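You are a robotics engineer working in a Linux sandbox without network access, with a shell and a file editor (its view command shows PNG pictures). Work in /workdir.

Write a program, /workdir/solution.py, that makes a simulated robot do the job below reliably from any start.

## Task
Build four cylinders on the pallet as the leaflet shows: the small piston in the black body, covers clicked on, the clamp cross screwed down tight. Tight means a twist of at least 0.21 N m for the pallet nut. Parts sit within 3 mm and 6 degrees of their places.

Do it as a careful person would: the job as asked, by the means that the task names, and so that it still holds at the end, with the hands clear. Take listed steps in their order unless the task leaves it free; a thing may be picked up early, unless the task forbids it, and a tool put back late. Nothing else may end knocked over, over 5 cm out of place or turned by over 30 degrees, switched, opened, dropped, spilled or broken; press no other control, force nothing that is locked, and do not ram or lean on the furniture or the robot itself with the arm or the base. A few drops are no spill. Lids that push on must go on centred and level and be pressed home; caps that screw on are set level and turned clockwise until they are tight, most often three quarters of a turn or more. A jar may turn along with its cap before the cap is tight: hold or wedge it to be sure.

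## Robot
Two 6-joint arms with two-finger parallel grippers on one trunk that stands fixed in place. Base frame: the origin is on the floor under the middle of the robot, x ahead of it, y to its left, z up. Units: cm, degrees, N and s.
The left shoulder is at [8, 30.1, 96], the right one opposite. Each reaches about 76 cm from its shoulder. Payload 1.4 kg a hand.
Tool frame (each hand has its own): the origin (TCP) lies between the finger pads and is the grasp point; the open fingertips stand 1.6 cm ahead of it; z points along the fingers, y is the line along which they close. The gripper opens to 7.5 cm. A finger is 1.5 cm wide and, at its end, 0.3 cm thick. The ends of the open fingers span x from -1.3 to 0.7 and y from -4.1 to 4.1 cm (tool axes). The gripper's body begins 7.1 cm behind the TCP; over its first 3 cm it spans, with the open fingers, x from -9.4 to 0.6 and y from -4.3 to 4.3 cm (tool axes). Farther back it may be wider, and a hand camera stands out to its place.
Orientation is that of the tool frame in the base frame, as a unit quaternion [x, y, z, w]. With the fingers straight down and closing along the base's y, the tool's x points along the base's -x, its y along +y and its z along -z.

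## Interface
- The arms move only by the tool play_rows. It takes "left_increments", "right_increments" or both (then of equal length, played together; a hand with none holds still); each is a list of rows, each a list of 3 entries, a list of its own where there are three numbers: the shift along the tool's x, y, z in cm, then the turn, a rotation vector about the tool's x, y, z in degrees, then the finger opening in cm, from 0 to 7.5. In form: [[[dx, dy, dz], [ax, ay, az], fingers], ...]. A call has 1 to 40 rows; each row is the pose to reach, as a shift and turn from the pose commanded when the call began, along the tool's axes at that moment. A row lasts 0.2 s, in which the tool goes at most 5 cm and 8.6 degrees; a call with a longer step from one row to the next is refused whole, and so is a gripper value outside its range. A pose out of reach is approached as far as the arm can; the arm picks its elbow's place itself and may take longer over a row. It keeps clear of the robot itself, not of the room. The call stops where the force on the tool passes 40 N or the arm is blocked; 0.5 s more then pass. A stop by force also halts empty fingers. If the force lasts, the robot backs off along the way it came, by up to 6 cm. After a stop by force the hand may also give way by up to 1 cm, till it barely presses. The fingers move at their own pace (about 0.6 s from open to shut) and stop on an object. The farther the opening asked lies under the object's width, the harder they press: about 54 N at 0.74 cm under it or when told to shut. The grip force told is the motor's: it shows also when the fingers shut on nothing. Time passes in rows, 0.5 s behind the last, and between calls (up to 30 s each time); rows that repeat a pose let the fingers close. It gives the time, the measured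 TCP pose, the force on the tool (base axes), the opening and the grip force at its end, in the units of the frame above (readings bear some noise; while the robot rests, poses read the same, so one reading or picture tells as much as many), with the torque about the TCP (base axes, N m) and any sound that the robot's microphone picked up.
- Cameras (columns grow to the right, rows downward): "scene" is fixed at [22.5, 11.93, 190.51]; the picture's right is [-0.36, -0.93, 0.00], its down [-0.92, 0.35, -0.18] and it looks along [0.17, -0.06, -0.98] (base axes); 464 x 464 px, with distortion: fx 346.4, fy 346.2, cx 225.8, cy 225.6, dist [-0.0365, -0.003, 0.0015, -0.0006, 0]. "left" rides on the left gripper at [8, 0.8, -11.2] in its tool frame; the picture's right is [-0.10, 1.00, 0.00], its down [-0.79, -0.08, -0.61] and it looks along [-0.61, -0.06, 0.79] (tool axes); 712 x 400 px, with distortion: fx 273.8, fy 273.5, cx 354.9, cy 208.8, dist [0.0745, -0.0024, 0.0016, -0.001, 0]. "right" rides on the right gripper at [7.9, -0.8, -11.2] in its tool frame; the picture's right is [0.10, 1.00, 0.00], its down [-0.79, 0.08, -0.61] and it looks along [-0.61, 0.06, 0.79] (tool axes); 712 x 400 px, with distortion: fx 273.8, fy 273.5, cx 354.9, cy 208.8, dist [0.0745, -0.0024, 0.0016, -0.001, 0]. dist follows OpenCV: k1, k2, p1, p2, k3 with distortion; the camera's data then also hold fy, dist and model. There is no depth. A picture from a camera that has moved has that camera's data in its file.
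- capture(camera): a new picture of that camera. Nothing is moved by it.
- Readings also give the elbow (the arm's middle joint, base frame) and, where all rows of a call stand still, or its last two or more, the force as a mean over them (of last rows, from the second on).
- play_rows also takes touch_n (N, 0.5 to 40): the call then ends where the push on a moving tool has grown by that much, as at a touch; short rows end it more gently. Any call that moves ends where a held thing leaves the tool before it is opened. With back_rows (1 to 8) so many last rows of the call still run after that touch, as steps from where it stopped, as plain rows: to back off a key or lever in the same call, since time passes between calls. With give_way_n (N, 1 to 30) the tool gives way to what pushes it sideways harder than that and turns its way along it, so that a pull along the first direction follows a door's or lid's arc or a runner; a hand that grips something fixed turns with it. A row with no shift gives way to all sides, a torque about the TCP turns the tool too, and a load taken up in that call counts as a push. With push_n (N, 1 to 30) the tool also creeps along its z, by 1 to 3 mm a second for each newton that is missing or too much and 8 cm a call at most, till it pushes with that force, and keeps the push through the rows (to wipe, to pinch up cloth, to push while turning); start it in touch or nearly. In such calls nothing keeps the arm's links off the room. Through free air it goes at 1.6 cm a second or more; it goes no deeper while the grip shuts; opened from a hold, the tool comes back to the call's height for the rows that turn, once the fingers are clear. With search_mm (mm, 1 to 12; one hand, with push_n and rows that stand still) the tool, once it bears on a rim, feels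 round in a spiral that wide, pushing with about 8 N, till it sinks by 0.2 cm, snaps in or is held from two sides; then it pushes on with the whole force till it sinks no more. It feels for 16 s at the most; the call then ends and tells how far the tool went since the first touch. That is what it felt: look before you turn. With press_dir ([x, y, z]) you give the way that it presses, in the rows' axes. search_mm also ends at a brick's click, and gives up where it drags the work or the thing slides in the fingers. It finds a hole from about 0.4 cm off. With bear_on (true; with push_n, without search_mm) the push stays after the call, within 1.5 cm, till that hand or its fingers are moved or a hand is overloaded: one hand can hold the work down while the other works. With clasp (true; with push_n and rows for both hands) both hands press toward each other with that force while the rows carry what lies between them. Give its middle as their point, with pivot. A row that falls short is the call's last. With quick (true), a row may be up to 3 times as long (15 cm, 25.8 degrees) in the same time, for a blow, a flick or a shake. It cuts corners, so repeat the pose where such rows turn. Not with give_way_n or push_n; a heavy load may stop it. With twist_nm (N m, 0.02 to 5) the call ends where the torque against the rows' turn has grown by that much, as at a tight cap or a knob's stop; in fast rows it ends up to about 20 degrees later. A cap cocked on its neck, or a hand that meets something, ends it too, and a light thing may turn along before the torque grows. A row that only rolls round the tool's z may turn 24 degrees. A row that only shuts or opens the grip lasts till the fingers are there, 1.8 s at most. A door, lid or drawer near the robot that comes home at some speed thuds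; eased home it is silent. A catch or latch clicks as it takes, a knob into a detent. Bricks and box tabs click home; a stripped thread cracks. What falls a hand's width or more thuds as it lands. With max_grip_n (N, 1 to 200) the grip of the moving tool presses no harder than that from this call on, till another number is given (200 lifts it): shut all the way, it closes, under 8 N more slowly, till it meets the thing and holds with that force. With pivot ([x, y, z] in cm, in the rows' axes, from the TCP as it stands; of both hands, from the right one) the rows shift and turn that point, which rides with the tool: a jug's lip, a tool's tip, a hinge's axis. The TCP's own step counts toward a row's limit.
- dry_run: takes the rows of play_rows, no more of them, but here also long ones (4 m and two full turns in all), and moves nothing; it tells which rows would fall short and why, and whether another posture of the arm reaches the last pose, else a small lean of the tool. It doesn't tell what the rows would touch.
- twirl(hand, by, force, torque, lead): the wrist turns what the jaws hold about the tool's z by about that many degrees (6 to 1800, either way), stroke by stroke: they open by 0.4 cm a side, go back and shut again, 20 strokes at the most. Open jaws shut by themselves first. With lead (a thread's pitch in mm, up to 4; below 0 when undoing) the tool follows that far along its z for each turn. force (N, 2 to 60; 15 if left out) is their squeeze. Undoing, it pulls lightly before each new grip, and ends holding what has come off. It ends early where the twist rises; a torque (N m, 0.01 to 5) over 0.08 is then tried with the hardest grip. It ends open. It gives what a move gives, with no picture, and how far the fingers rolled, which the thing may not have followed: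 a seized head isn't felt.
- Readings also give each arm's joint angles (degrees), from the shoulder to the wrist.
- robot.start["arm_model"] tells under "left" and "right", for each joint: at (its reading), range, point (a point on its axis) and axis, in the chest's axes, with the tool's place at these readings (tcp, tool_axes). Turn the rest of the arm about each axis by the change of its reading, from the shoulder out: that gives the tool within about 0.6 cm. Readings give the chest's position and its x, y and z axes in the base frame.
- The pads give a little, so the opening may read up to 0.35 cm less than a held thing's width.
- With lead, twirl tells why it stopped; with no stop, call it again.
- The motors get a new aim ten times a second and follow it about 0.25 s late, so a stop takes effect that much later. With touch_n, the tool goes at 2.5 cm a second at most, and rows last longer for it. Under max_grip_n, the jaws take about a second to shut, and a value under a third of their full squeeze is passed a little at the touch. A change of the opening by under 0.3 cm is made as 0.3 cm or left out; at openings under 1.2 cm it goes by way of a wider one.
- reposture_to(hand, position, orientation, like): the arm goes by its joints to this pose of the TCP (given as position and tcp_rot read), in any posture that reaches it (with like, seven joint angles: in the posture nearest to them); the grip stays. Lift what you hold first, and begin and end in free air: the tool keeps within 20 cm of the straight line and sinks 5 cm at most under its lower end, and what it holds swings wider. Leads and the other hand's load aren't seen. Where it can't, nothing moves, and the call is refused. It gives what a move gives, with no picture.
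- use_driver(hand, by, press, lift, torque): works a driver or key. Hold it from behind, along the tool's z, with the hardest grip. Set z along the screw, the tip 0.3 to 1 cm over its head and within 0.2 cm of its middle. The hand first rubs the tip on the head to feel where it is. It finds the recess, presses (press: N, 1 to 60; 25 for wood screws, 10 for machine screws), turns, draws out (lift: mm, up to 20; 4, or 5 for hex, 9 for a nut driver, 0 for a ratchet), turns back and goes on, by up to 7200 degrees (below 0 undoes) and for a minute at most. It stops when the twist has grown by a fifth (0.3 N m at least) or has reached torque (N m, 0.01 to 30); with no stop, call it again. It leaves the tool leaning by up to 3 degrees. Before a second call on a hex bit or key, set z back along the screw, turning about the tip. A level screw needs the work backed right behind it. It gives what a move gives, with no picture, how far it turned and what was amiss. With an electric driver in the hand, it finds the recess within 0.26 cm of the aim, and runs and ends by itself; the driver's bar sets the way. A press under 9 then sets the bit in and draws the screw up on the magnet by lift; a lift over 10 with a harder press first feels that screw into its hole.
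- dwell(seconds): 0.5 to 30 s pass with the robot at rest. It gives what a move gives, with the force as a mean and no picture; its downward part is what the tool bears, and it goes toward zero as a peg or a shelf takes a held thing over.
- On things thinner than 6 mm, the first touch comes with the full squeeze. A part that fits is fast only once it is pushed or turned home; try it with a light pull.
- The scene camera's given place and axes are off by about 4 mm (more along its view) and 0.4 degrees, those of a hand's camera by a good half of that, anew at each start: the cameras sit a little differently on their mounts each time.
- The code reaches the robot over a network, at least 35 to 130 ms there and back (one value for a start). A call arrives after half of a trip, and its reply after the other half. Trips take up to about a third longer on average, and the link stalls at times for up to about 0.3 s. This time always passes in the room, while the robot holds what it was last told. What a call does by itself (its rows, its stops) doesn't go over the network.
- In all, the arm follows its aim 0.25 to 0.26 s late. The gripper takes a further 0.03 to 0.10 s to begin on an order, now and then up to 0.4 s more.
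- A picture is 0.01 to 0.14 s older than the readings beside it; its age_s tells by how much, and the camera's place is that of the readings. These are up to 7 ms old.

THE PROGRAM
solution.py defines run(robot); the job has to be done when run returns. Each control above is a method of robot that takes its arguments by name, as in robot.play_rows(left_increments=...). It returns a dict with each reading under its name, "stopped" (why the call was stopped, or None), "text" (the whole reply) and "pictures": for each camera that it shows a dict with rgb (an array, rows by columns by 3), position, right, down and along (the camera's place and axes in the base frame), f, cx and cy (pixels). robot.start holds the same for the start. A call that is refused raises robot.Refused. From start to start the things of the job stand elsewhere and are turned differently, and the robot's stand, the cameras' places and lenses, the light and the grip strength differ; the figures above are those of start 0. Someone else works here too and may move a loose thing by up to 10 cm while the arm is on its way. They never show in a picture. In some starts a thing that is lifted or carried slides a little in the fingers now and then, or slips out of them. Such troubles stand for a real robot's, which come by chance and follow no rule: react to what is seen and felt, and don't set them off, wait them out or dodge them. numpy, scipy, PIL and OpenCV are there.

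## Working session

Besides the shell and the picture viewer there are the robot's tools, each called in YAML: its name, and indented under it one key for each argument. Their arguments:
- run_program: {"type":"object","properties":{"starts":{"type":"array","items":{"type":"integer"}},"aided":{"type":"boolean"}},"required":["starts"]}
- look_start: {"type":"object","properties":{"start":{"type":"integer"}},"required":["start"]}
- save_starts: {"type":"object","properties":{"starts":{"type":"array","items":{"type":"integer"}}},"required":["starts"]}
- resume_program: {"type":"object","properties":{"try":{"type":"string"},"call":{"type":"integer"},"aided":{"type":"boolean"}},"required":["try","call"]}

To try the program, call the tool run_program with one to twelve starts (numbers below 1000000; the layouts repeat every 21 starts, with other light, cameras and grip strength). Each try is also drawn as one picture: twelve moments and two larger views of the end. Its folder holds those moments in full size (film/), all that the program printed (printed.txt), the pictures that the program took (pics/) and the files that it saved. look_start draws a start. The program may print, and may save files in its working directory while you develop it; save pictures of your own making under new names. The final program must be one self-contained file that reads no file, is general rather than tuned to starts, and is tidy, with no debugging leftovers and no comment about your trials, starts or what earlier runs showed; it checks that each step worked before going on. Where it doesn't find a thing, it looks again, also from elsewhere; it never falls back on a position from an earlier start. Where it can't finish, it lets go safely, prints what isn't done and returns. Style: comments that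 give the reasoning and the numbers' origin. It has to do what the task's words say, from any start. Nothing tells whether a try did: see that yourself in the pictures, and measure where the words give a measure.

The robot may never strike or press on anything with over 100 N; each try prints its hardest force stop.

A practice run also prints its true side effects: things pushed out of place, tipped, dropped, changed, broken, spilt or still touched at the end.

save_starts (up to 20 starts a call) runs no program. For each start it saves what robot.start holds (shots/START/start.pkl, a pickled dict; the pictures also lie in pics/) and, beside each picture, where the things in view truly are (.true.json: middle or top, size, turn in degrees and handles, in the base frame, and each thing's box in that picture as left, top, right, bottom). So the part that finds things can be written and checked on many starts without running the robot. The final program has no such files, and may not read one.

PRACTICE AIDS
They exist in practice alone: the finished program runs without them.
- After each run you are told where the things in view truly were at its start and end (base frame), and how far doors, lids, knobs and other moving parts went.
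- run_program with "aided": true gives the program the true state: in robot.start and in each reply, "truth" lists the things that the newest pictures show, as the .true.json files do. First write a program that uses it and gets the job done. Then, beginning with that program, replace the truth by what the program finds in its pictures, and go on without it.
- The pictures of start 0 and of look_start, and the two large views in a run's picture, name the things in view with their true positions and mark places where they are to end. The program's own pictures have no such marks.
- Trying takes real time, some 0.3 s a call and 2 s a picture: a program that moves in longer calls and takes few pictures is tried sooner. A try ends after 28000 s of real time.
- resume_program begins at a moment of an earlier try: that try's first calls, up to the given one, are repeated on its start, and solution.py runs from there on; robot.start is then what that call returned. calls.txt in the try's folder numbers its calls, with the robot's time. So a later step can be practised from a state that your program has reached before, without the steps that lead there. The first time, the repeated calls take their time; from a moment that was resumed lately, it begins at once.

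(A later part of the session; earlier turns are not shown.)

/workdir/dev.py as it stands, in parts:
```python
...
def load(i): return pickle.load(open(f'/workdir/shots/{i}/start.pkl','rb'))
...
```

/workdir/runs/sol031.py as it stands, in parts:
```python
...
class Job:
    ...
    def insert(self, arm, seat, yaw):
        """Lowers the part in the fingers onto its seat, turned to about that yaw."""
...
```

View /workdir/tmp/a.png

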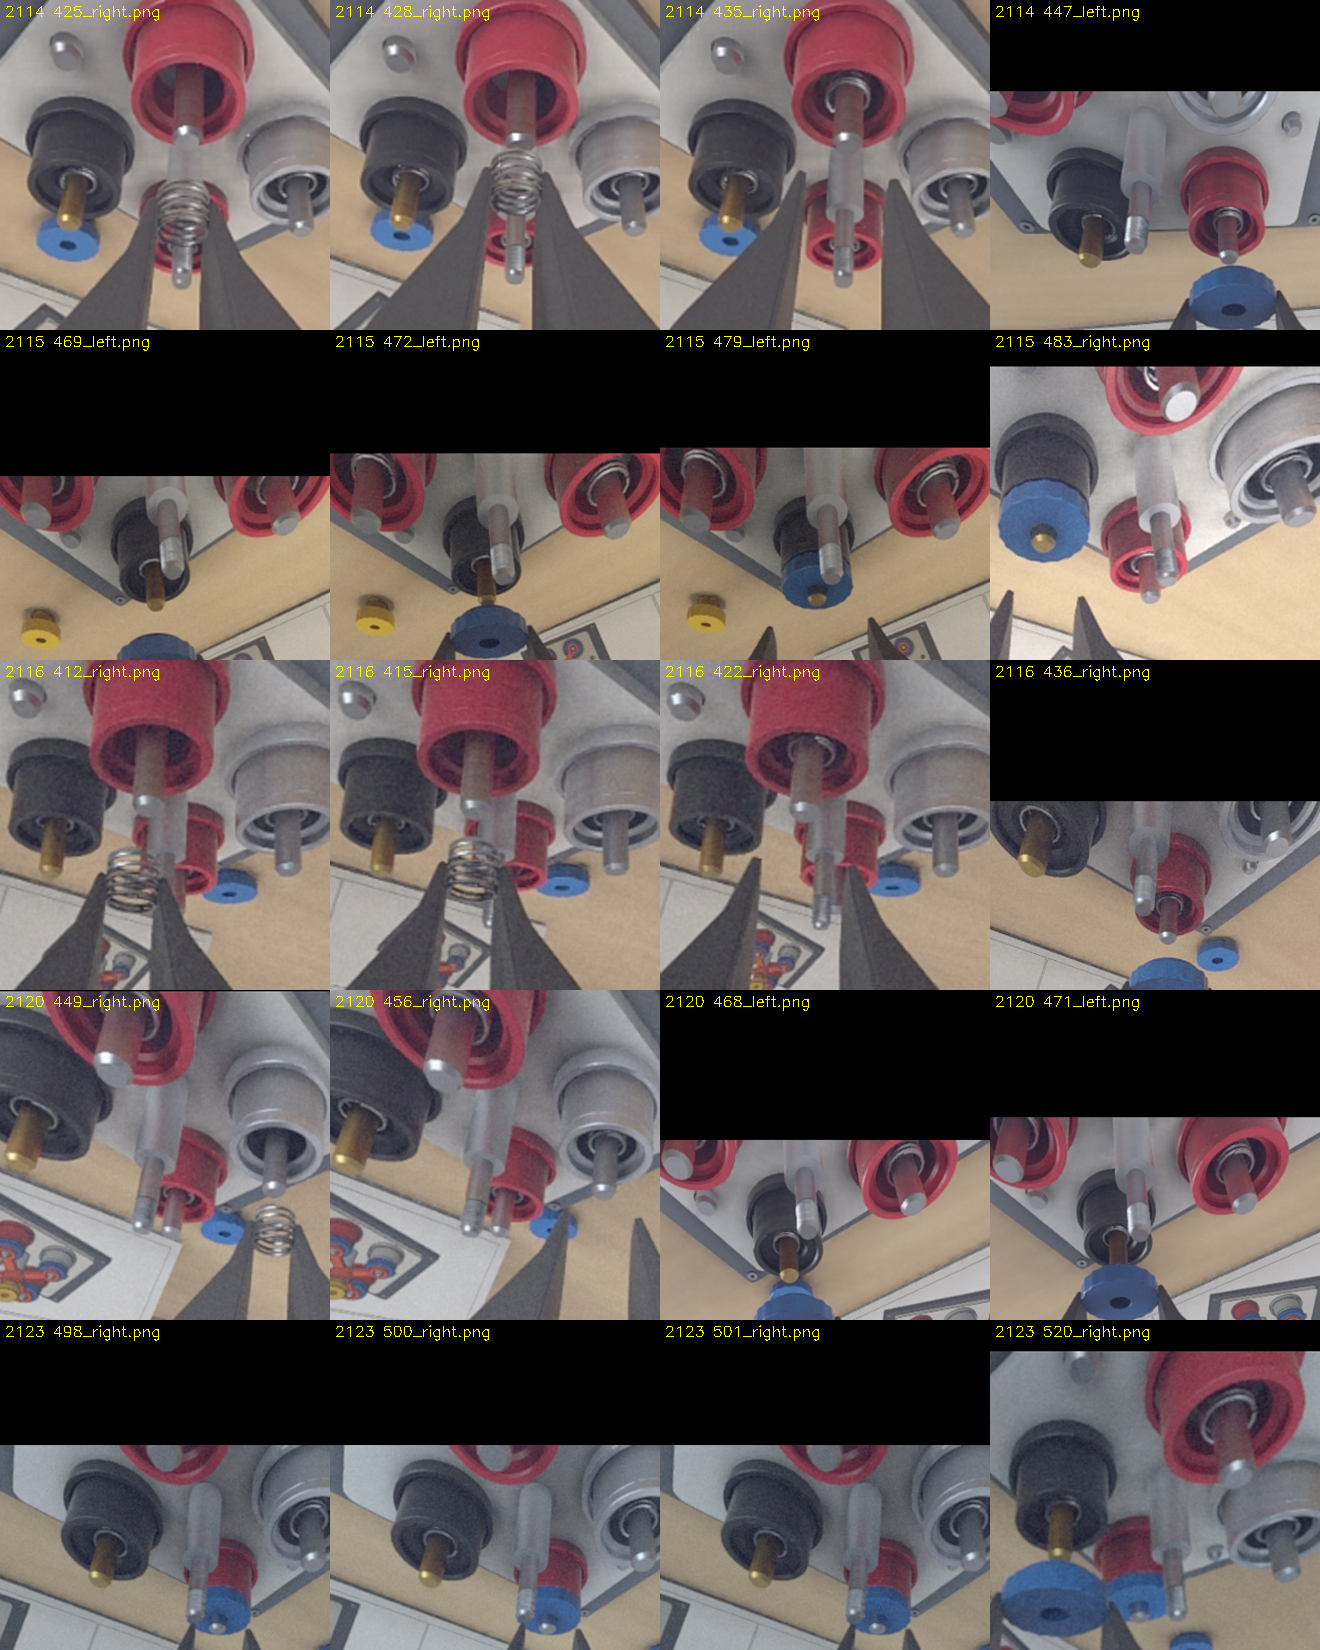

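```bash
cd /workdir && python - <<'EOF'
import glob, numpy as np, cv2
from PIL import Image
tiles=[]
for s in range(2112,2124):
    f=sorted(glob.glob(f'runs/031_start{s}/film/*.png'))[-1]
    im=np.array(Image.open(f).convert('RGB'))
    t=cv2.resize(im,(420,420),interpolation=cv2.INTER_AREA)
    cv2.putText(t,str(s),(4,16),0,0.6,(255,255,0),1)
    tiles.append(t)
Image.fromarray(np.vstack([np.hstack(tiles[i:i+4]) for i in range(0,12,4)])).save('tmp/a.png')
EOF
for s in 2112 2113 2114 2115 2116 2117 2118 2119 2120 2121 2122 2123; do echo -n "$s: "; cut -d' ' -f4- runs/031_start$s/calls.txt | sort | uniq -c | tr '\n' ';'; echo -n " scene pics: "; ls runs/031_start$s/pics/*scene.png | wc -l; done
```

```text
2112:     224 capture;    552 play_rows; scene pics: 1
2113:     233 capture;    492 play_rows; scene pics: 1
2114:     218 capture;    461 play_rows; scene pics: 1
2115:     236 capture;    504 play_rows; scene pics: 1
2116:     208 capture;    498 play_rows; scene pics: 1
2117:     209 capture;    466 play_rows; scene pics: 1
2118:     284 capture;    565 play_rows; scene pics: 1
2119:     242 capture;    541 play_rows; scene pics: 1
2120:     222 capture;    513 play_rows; scene pics: 1
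2121:     192 capture;    530 play_rows; scene pics: 1
2122:     214 capture;    594 play_rows; scene pics: 1
2123:     297 capture;    530 play_rows; scene pics: 1
```

View /workdir/tmp/a.png

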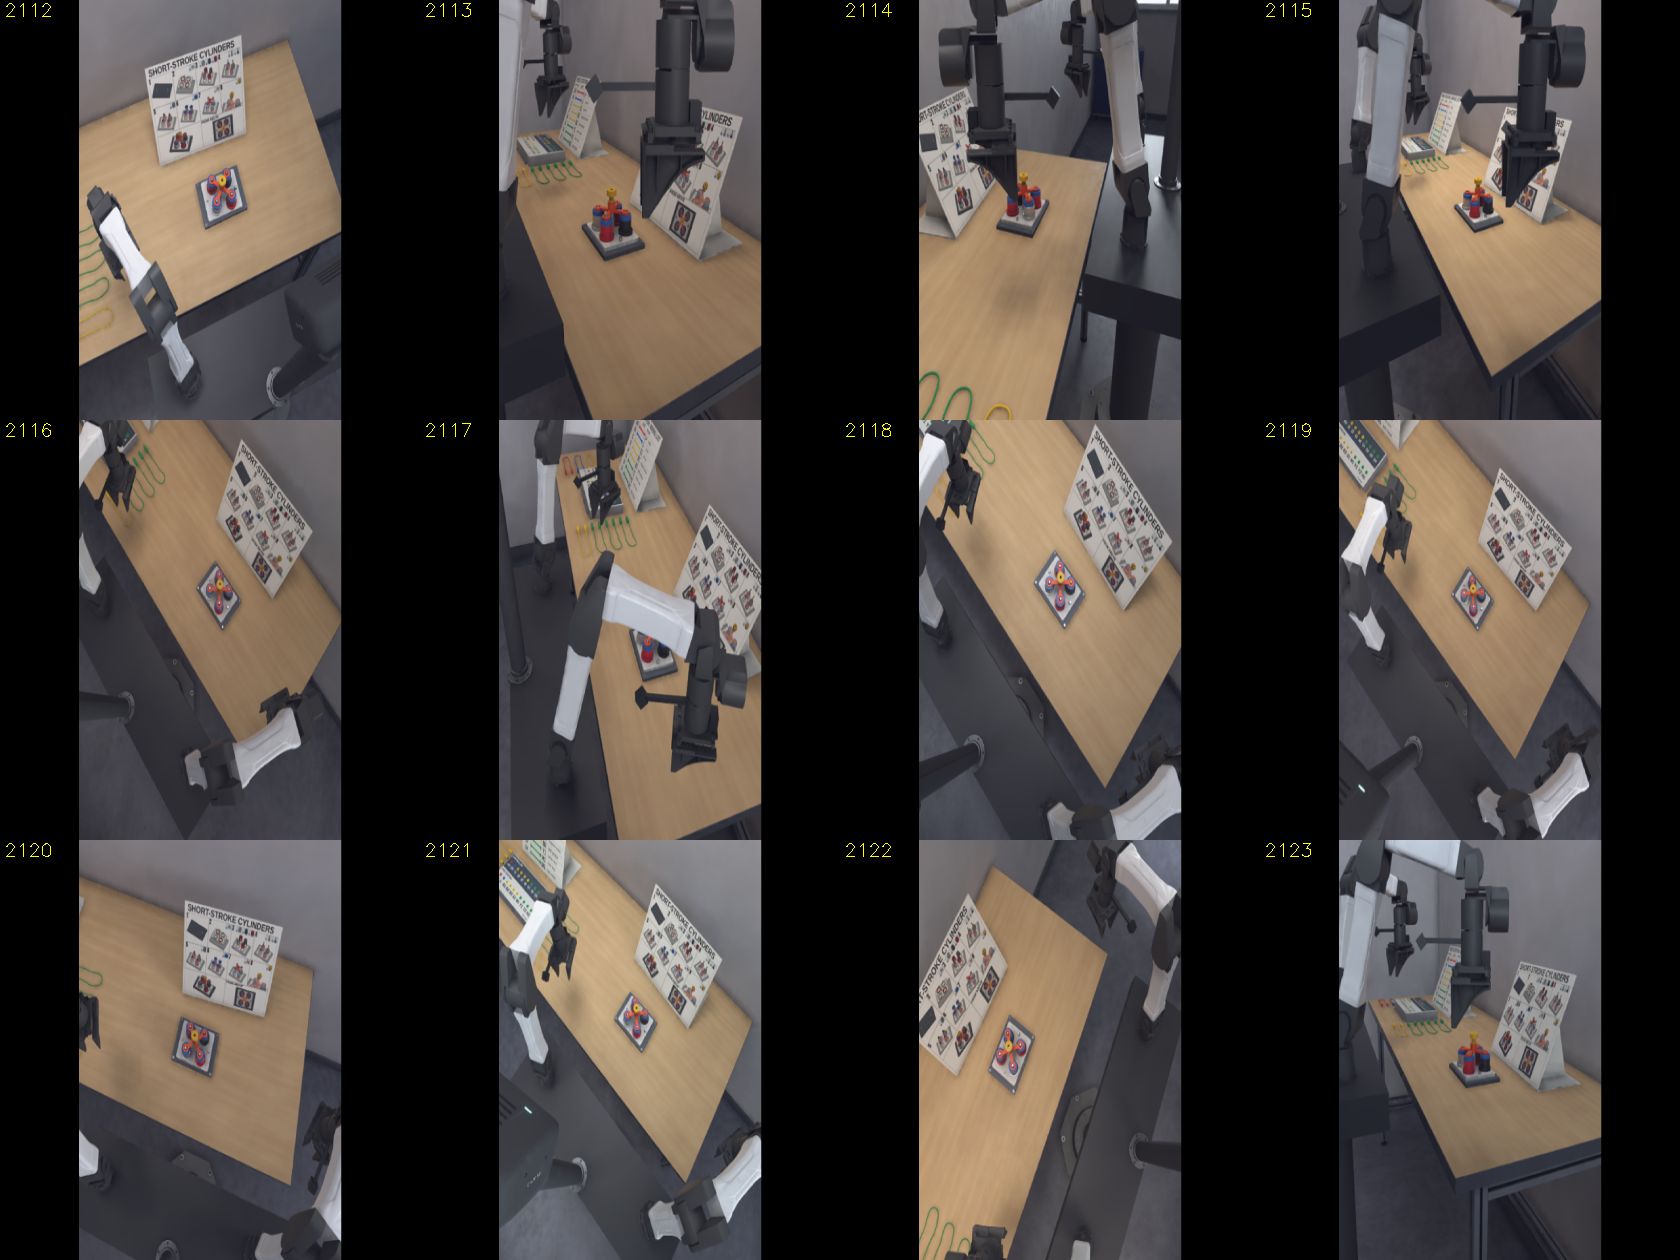

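```bash
cd /workdir && cat > tmp/tl.py <<'EOF'
import sys, json, glob, os
import numpy as np
num = lambda f:int(os.path.basename(f).split('_')[0])
for s in sys.argv[1:]:
    fs = sorted([f for f in glob.glob(f'runs/031_start{s}/pics/*.json') if 'scene' not in f], key=num)
    runs=[]; cur=[]
    for f in fs:
        c=json.load(open(f))
        high = c['position'][2] > 99.0
        if high and (not cur or num(f)-cur[-1] <= 4): cur.append(num(f))
        else:
            if len(cur)>=5: runs.append((cur[0],cur[-1],len(cur)))
            cur=[num(f)] if high else []
    if len(cur)>=5: runs.append((cur[0],cur[-1],len(cur)))
    print(s, runs)
EOF
python tmp/tl.py 2112 2113 2114 2115 2116 2117 2118 2119 2120 2121 2122 2123; cat tmp/pm.py; grep -n "print(" solution.py
```

```text
2112 [(5, 50, 28)]
2113 [(5, 44, 24)]
2114 [(5, 44, 24)]
2115 [(5, 47, 26)]
2116 [(5, 44, 24)]
2117 [(5, 50, 28), (72, 84, 8)]
2118 [(5, 47, 26), (213, 220, 6)]
2119 [(5, 50, 28), (67, 79, 8)]
2120 [(5, 50, 28)]
2121 [(5, 44, 24)]
2122 [(5, 44, 24)]
2123 [(5, 50, 28)]
import sys,glob,cv2
sys.path.insert(0,'/workdir')
import dev
run=sys.argv[1]; cols=int(sys.argv[2]); scale=float(sys.argv[3]); box=[int(x) for x in sys.argv[4].split(',')]
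ims=[];lab=[]
for n in sys.argv[5:]:
    f=glob.glob(f'/workdir/runs/{run}/pics/{int(n):03d}_*.png')[0]
    im=cv2.imread(f)[:,:,::-1][::-1,::-1]
    im=(255*(im/255.)**0.75).astype('uint8')
    ims.append(im[box[1]:box[3],box[0]:box[2]]); lab.append(n)
dev.montage(ims,cols,labels=lab,scale=scale,flip=False)
2770:                print(f"The {arm.name} hand isn't back at its side, since {trouble}.")
2778:        print(f"The four cylinders are built: {job.snaps()} clicks were heard, and the nut took {job.twist:.2f} N m.")
2780:        print(f"Stopped, since {trouble}.  Not done: {', '.join(job.to_do)}.")
```

```bash
cd /workdir && cat > tmp/thumbs.py <<'EOF'
import sys, glob, os, cv2, numpy as np
num = lambda f:int(os.path.basename(f).split('_')[0])
s, lo, hi, out = sys.argv[1], int(sys.argv[2]), int(sys.argv[3]), sys.argv[4]
fs = sorted([f for f in glob.glob(f'runs/031_start{s}/pics/*.png') if 'scene' not in f and lo <= num(f) <= hi], key=num)
tiles=[]
for f in fs:
    im = cv2.imread(f)[::-1,::-1][60:340,206:506]
    im = (255*(im/255.)**0.75).astype('uint8')
    t = cv2.resize(im,(112,104),interpolation=cv2.INTER_AREA)
    cv2.putText(t,f'{num(f)}{"L" if "left" in f else "R"}',(1,11),0,0.4,(0,255,255),1)
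    tiles.append(t)
C=17
while len(tiles)%C: tiles.append(np.zeros_like(tiles[0]))
cv2.imwrite(out,np.vstack([np.hstack(tiles[i:i+C]) for i in range(0,len(tiles),C)]))
EOF
python tmp/thumbs.py 2118 50 900 tmp/a.png; python tmp/thumbs.py 2123 52 900 tmp/b.png
```

```text
(no output)
```

View /workdir/tmp/a.png

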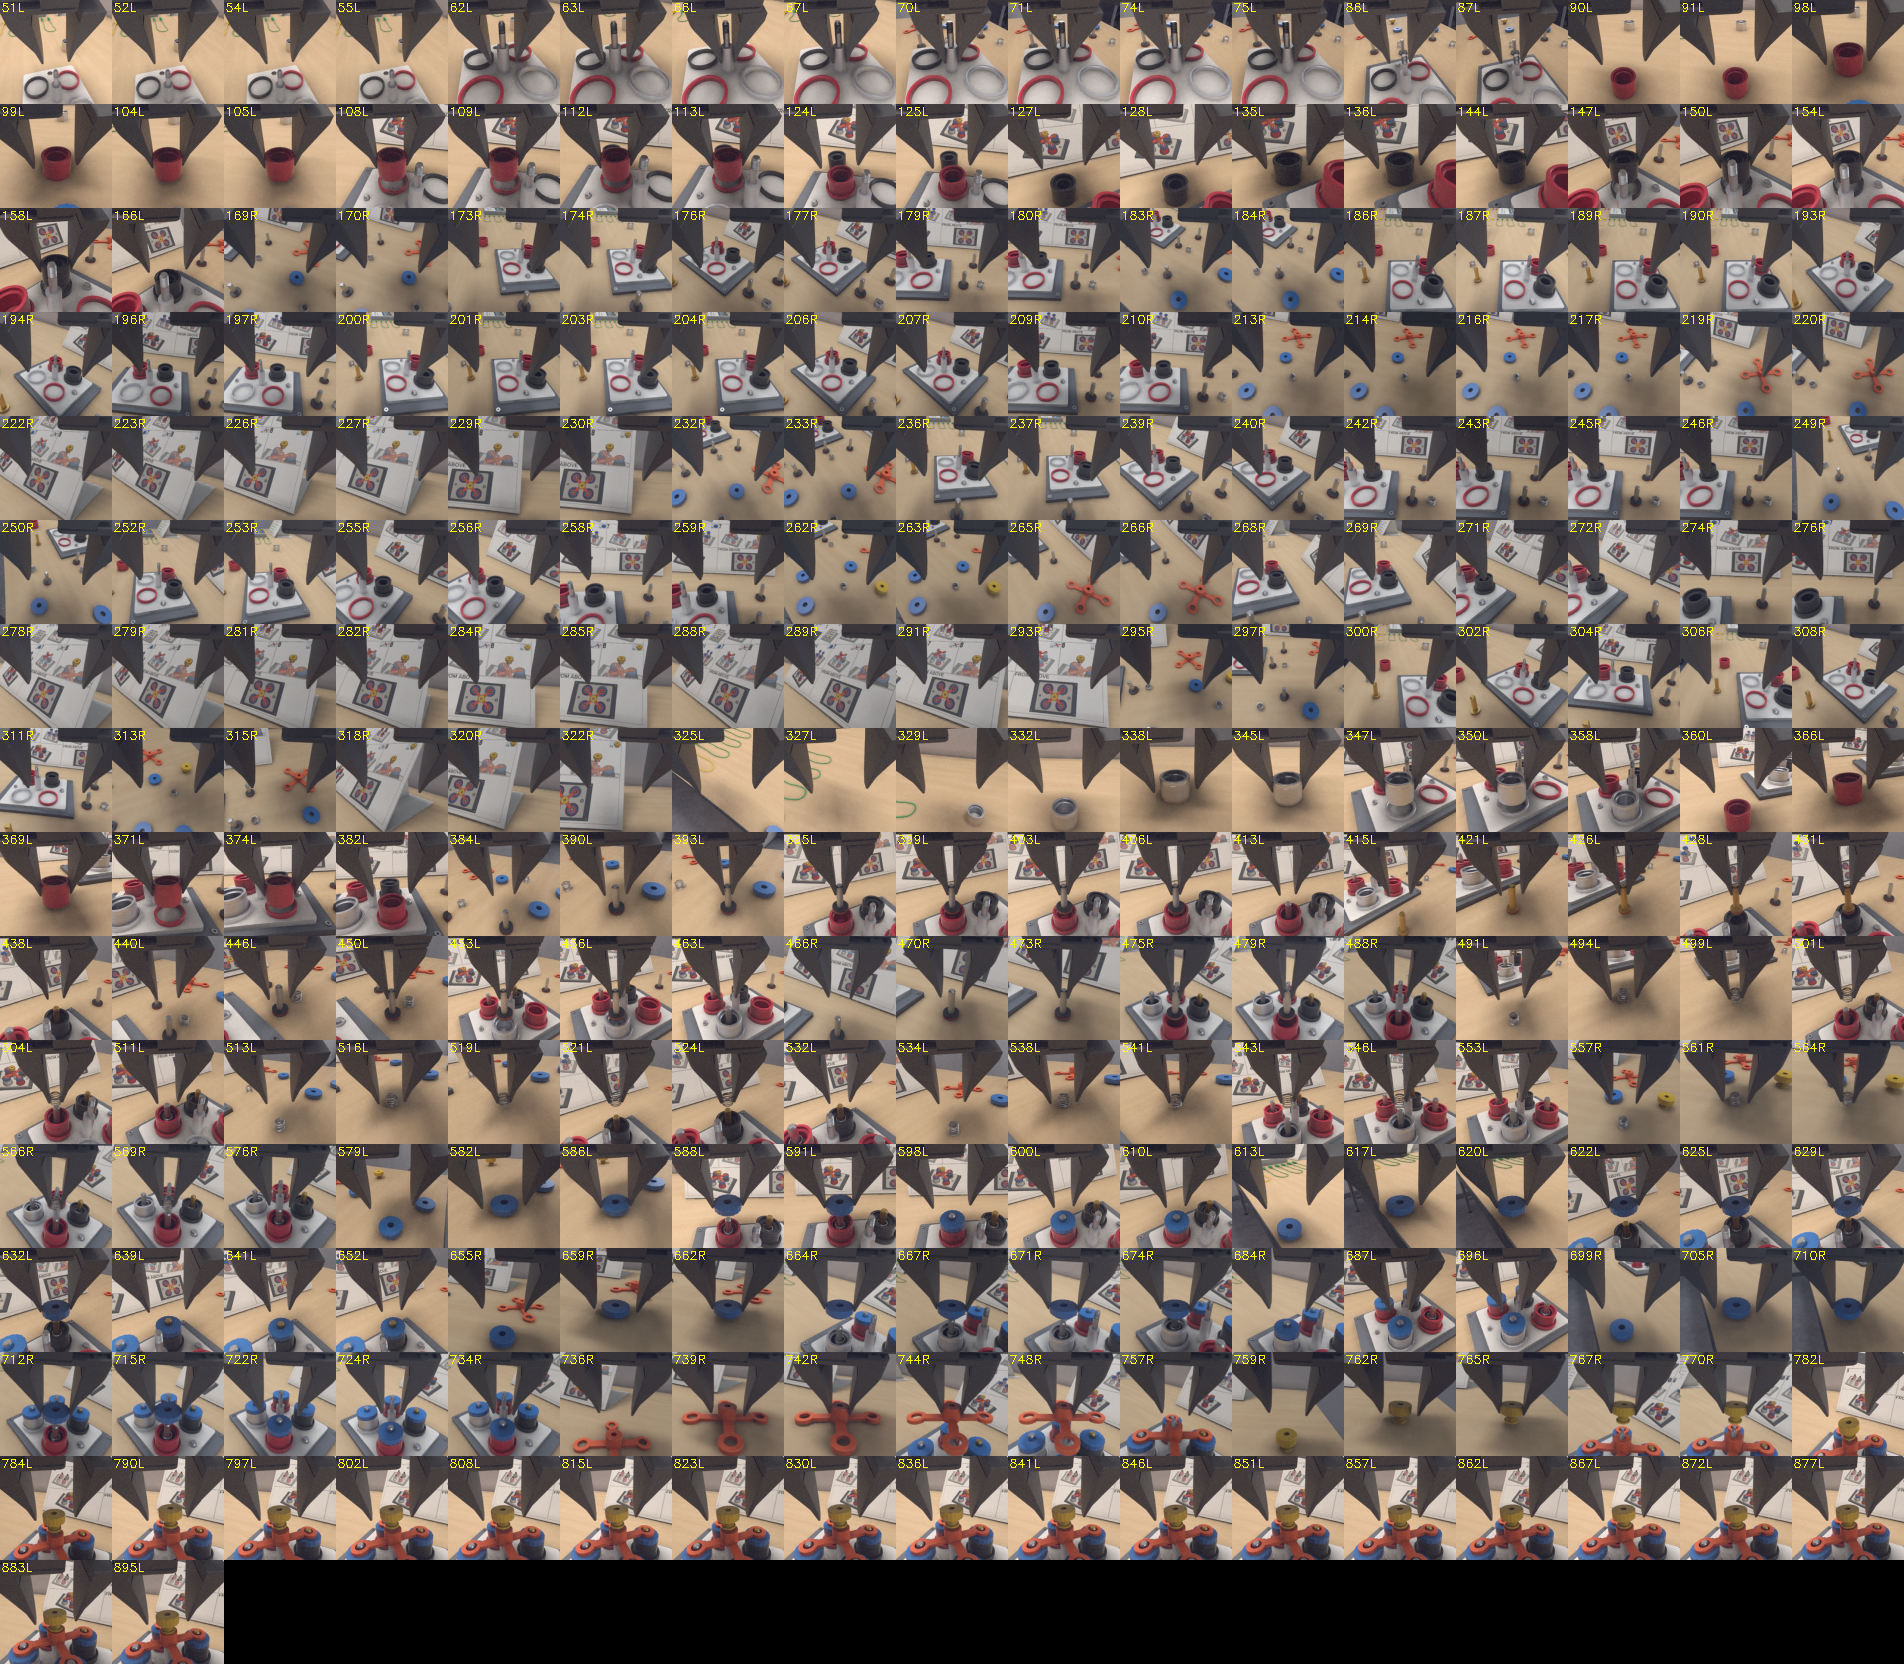

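View /workdir/tmp/b.png

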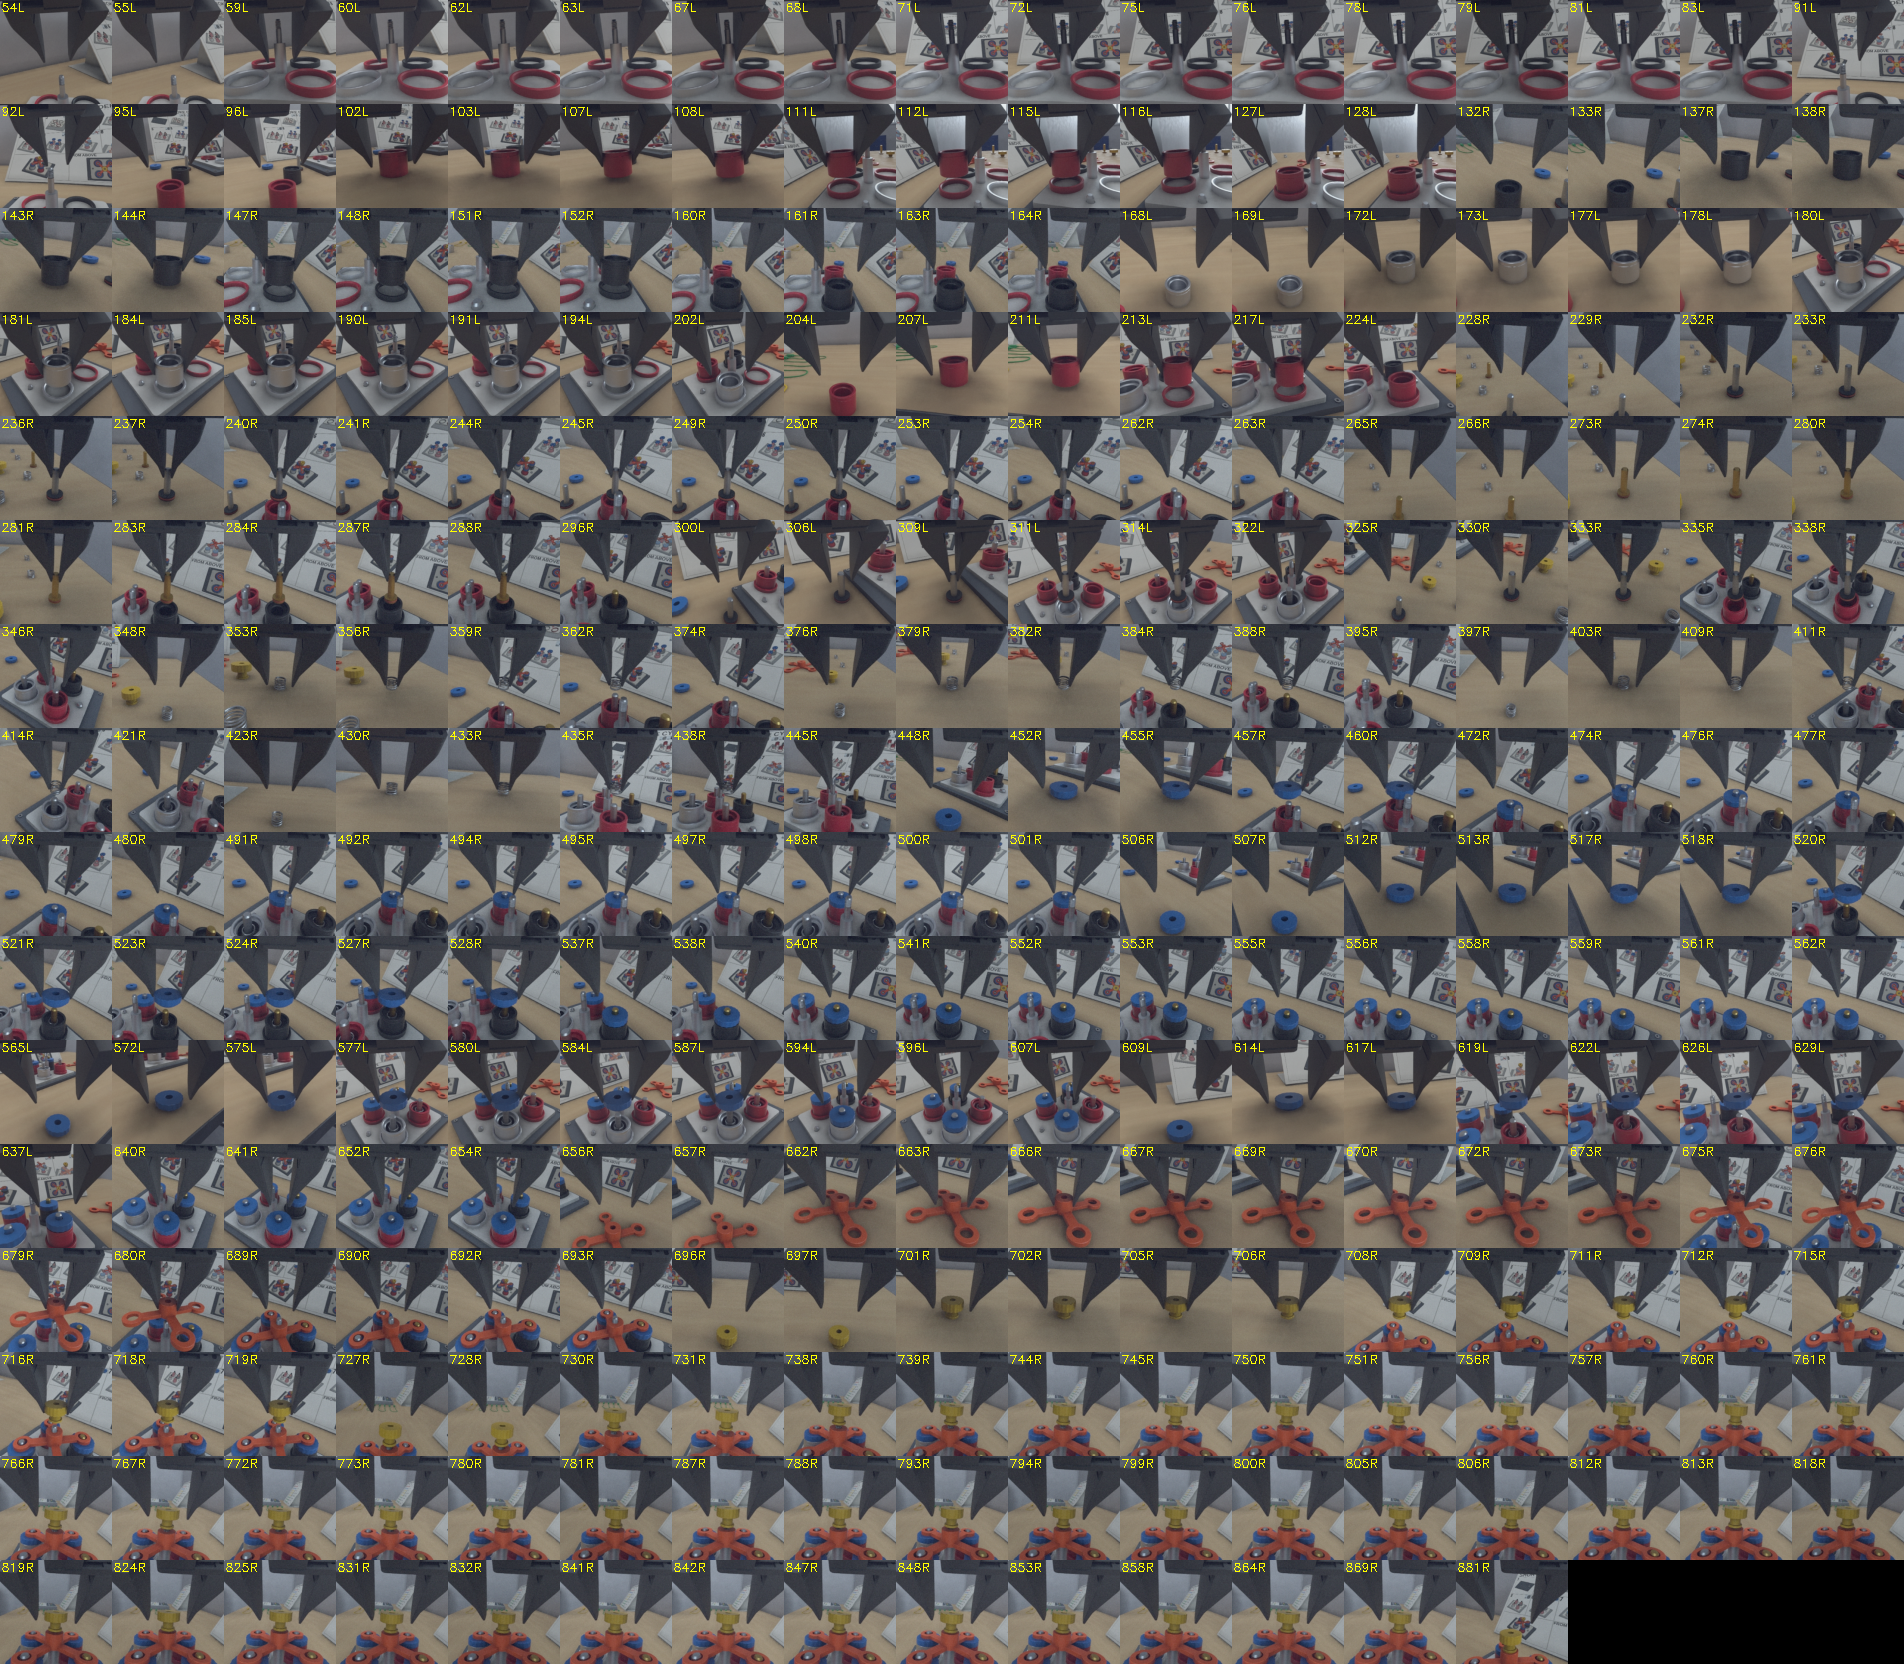

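```bash
cd /workdir && cat > tmp/thumbs2.py <<'EOF'
import sys, glob, os, cv2, numpy as np
num = lambda f:int(os.path.basename(f).split('_')[0])
run, out = sys.argv[1], sys.argv[2]
C=21; allrows=[]
for s in sys.argv[3:]:
    fs = sorted([f for f in glob.glob(f'runs/{run}_start{s}/pics/*.png') if 'scene' not in f and num(f) > 50], key=num)
    ns = {num(f) for f in fs}
    fs = [f for f in fs if num(f)+1 not in ns]
    fs = fs[:-16] + fs[-1:]
    tiles=[]
    for f in fs:
        im = cv2.imread(f)[::-1,::-1][100:340,226:486]
        im = (255*(im/255.)**0.75).astype('uint8')
        t = cv2.resize(im,(92,84),interpolation=cv2.INTER_AREA)
        cv2.putText(t,f'{num(f)}{"L" if "left" in f else "R"}',(1,10),0,0.35,(0,255,255),1)
        tiles.append(t)
    t=np.zeros_like(tiles[0]); cv2.putText(t,s,(5,50),0,0.8,(255,255,255),2); tiles.insert(0,t)
    while len(tiles)%C: tiles.append(np.zeros_like(tiles[0]))
    allrows += [np.hstack(tiles[i:i+C]) for i in range(0,len(tiles),C)]
cv2.imwrite(out,np.vstack(allrows))
EOF
python tmp/thumbs2.py 031 tmp/a.png 2112 2113 2114; python tmp/thumbs2.py 031 tmp/b.png 2115 2116 2117;  python tmp/thumbs2.py 031 tmp/c.png 2119 2120; python tmp/thumbs2.py 031 tmp/d.png 2121 2122
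```

```text
(no output)
```

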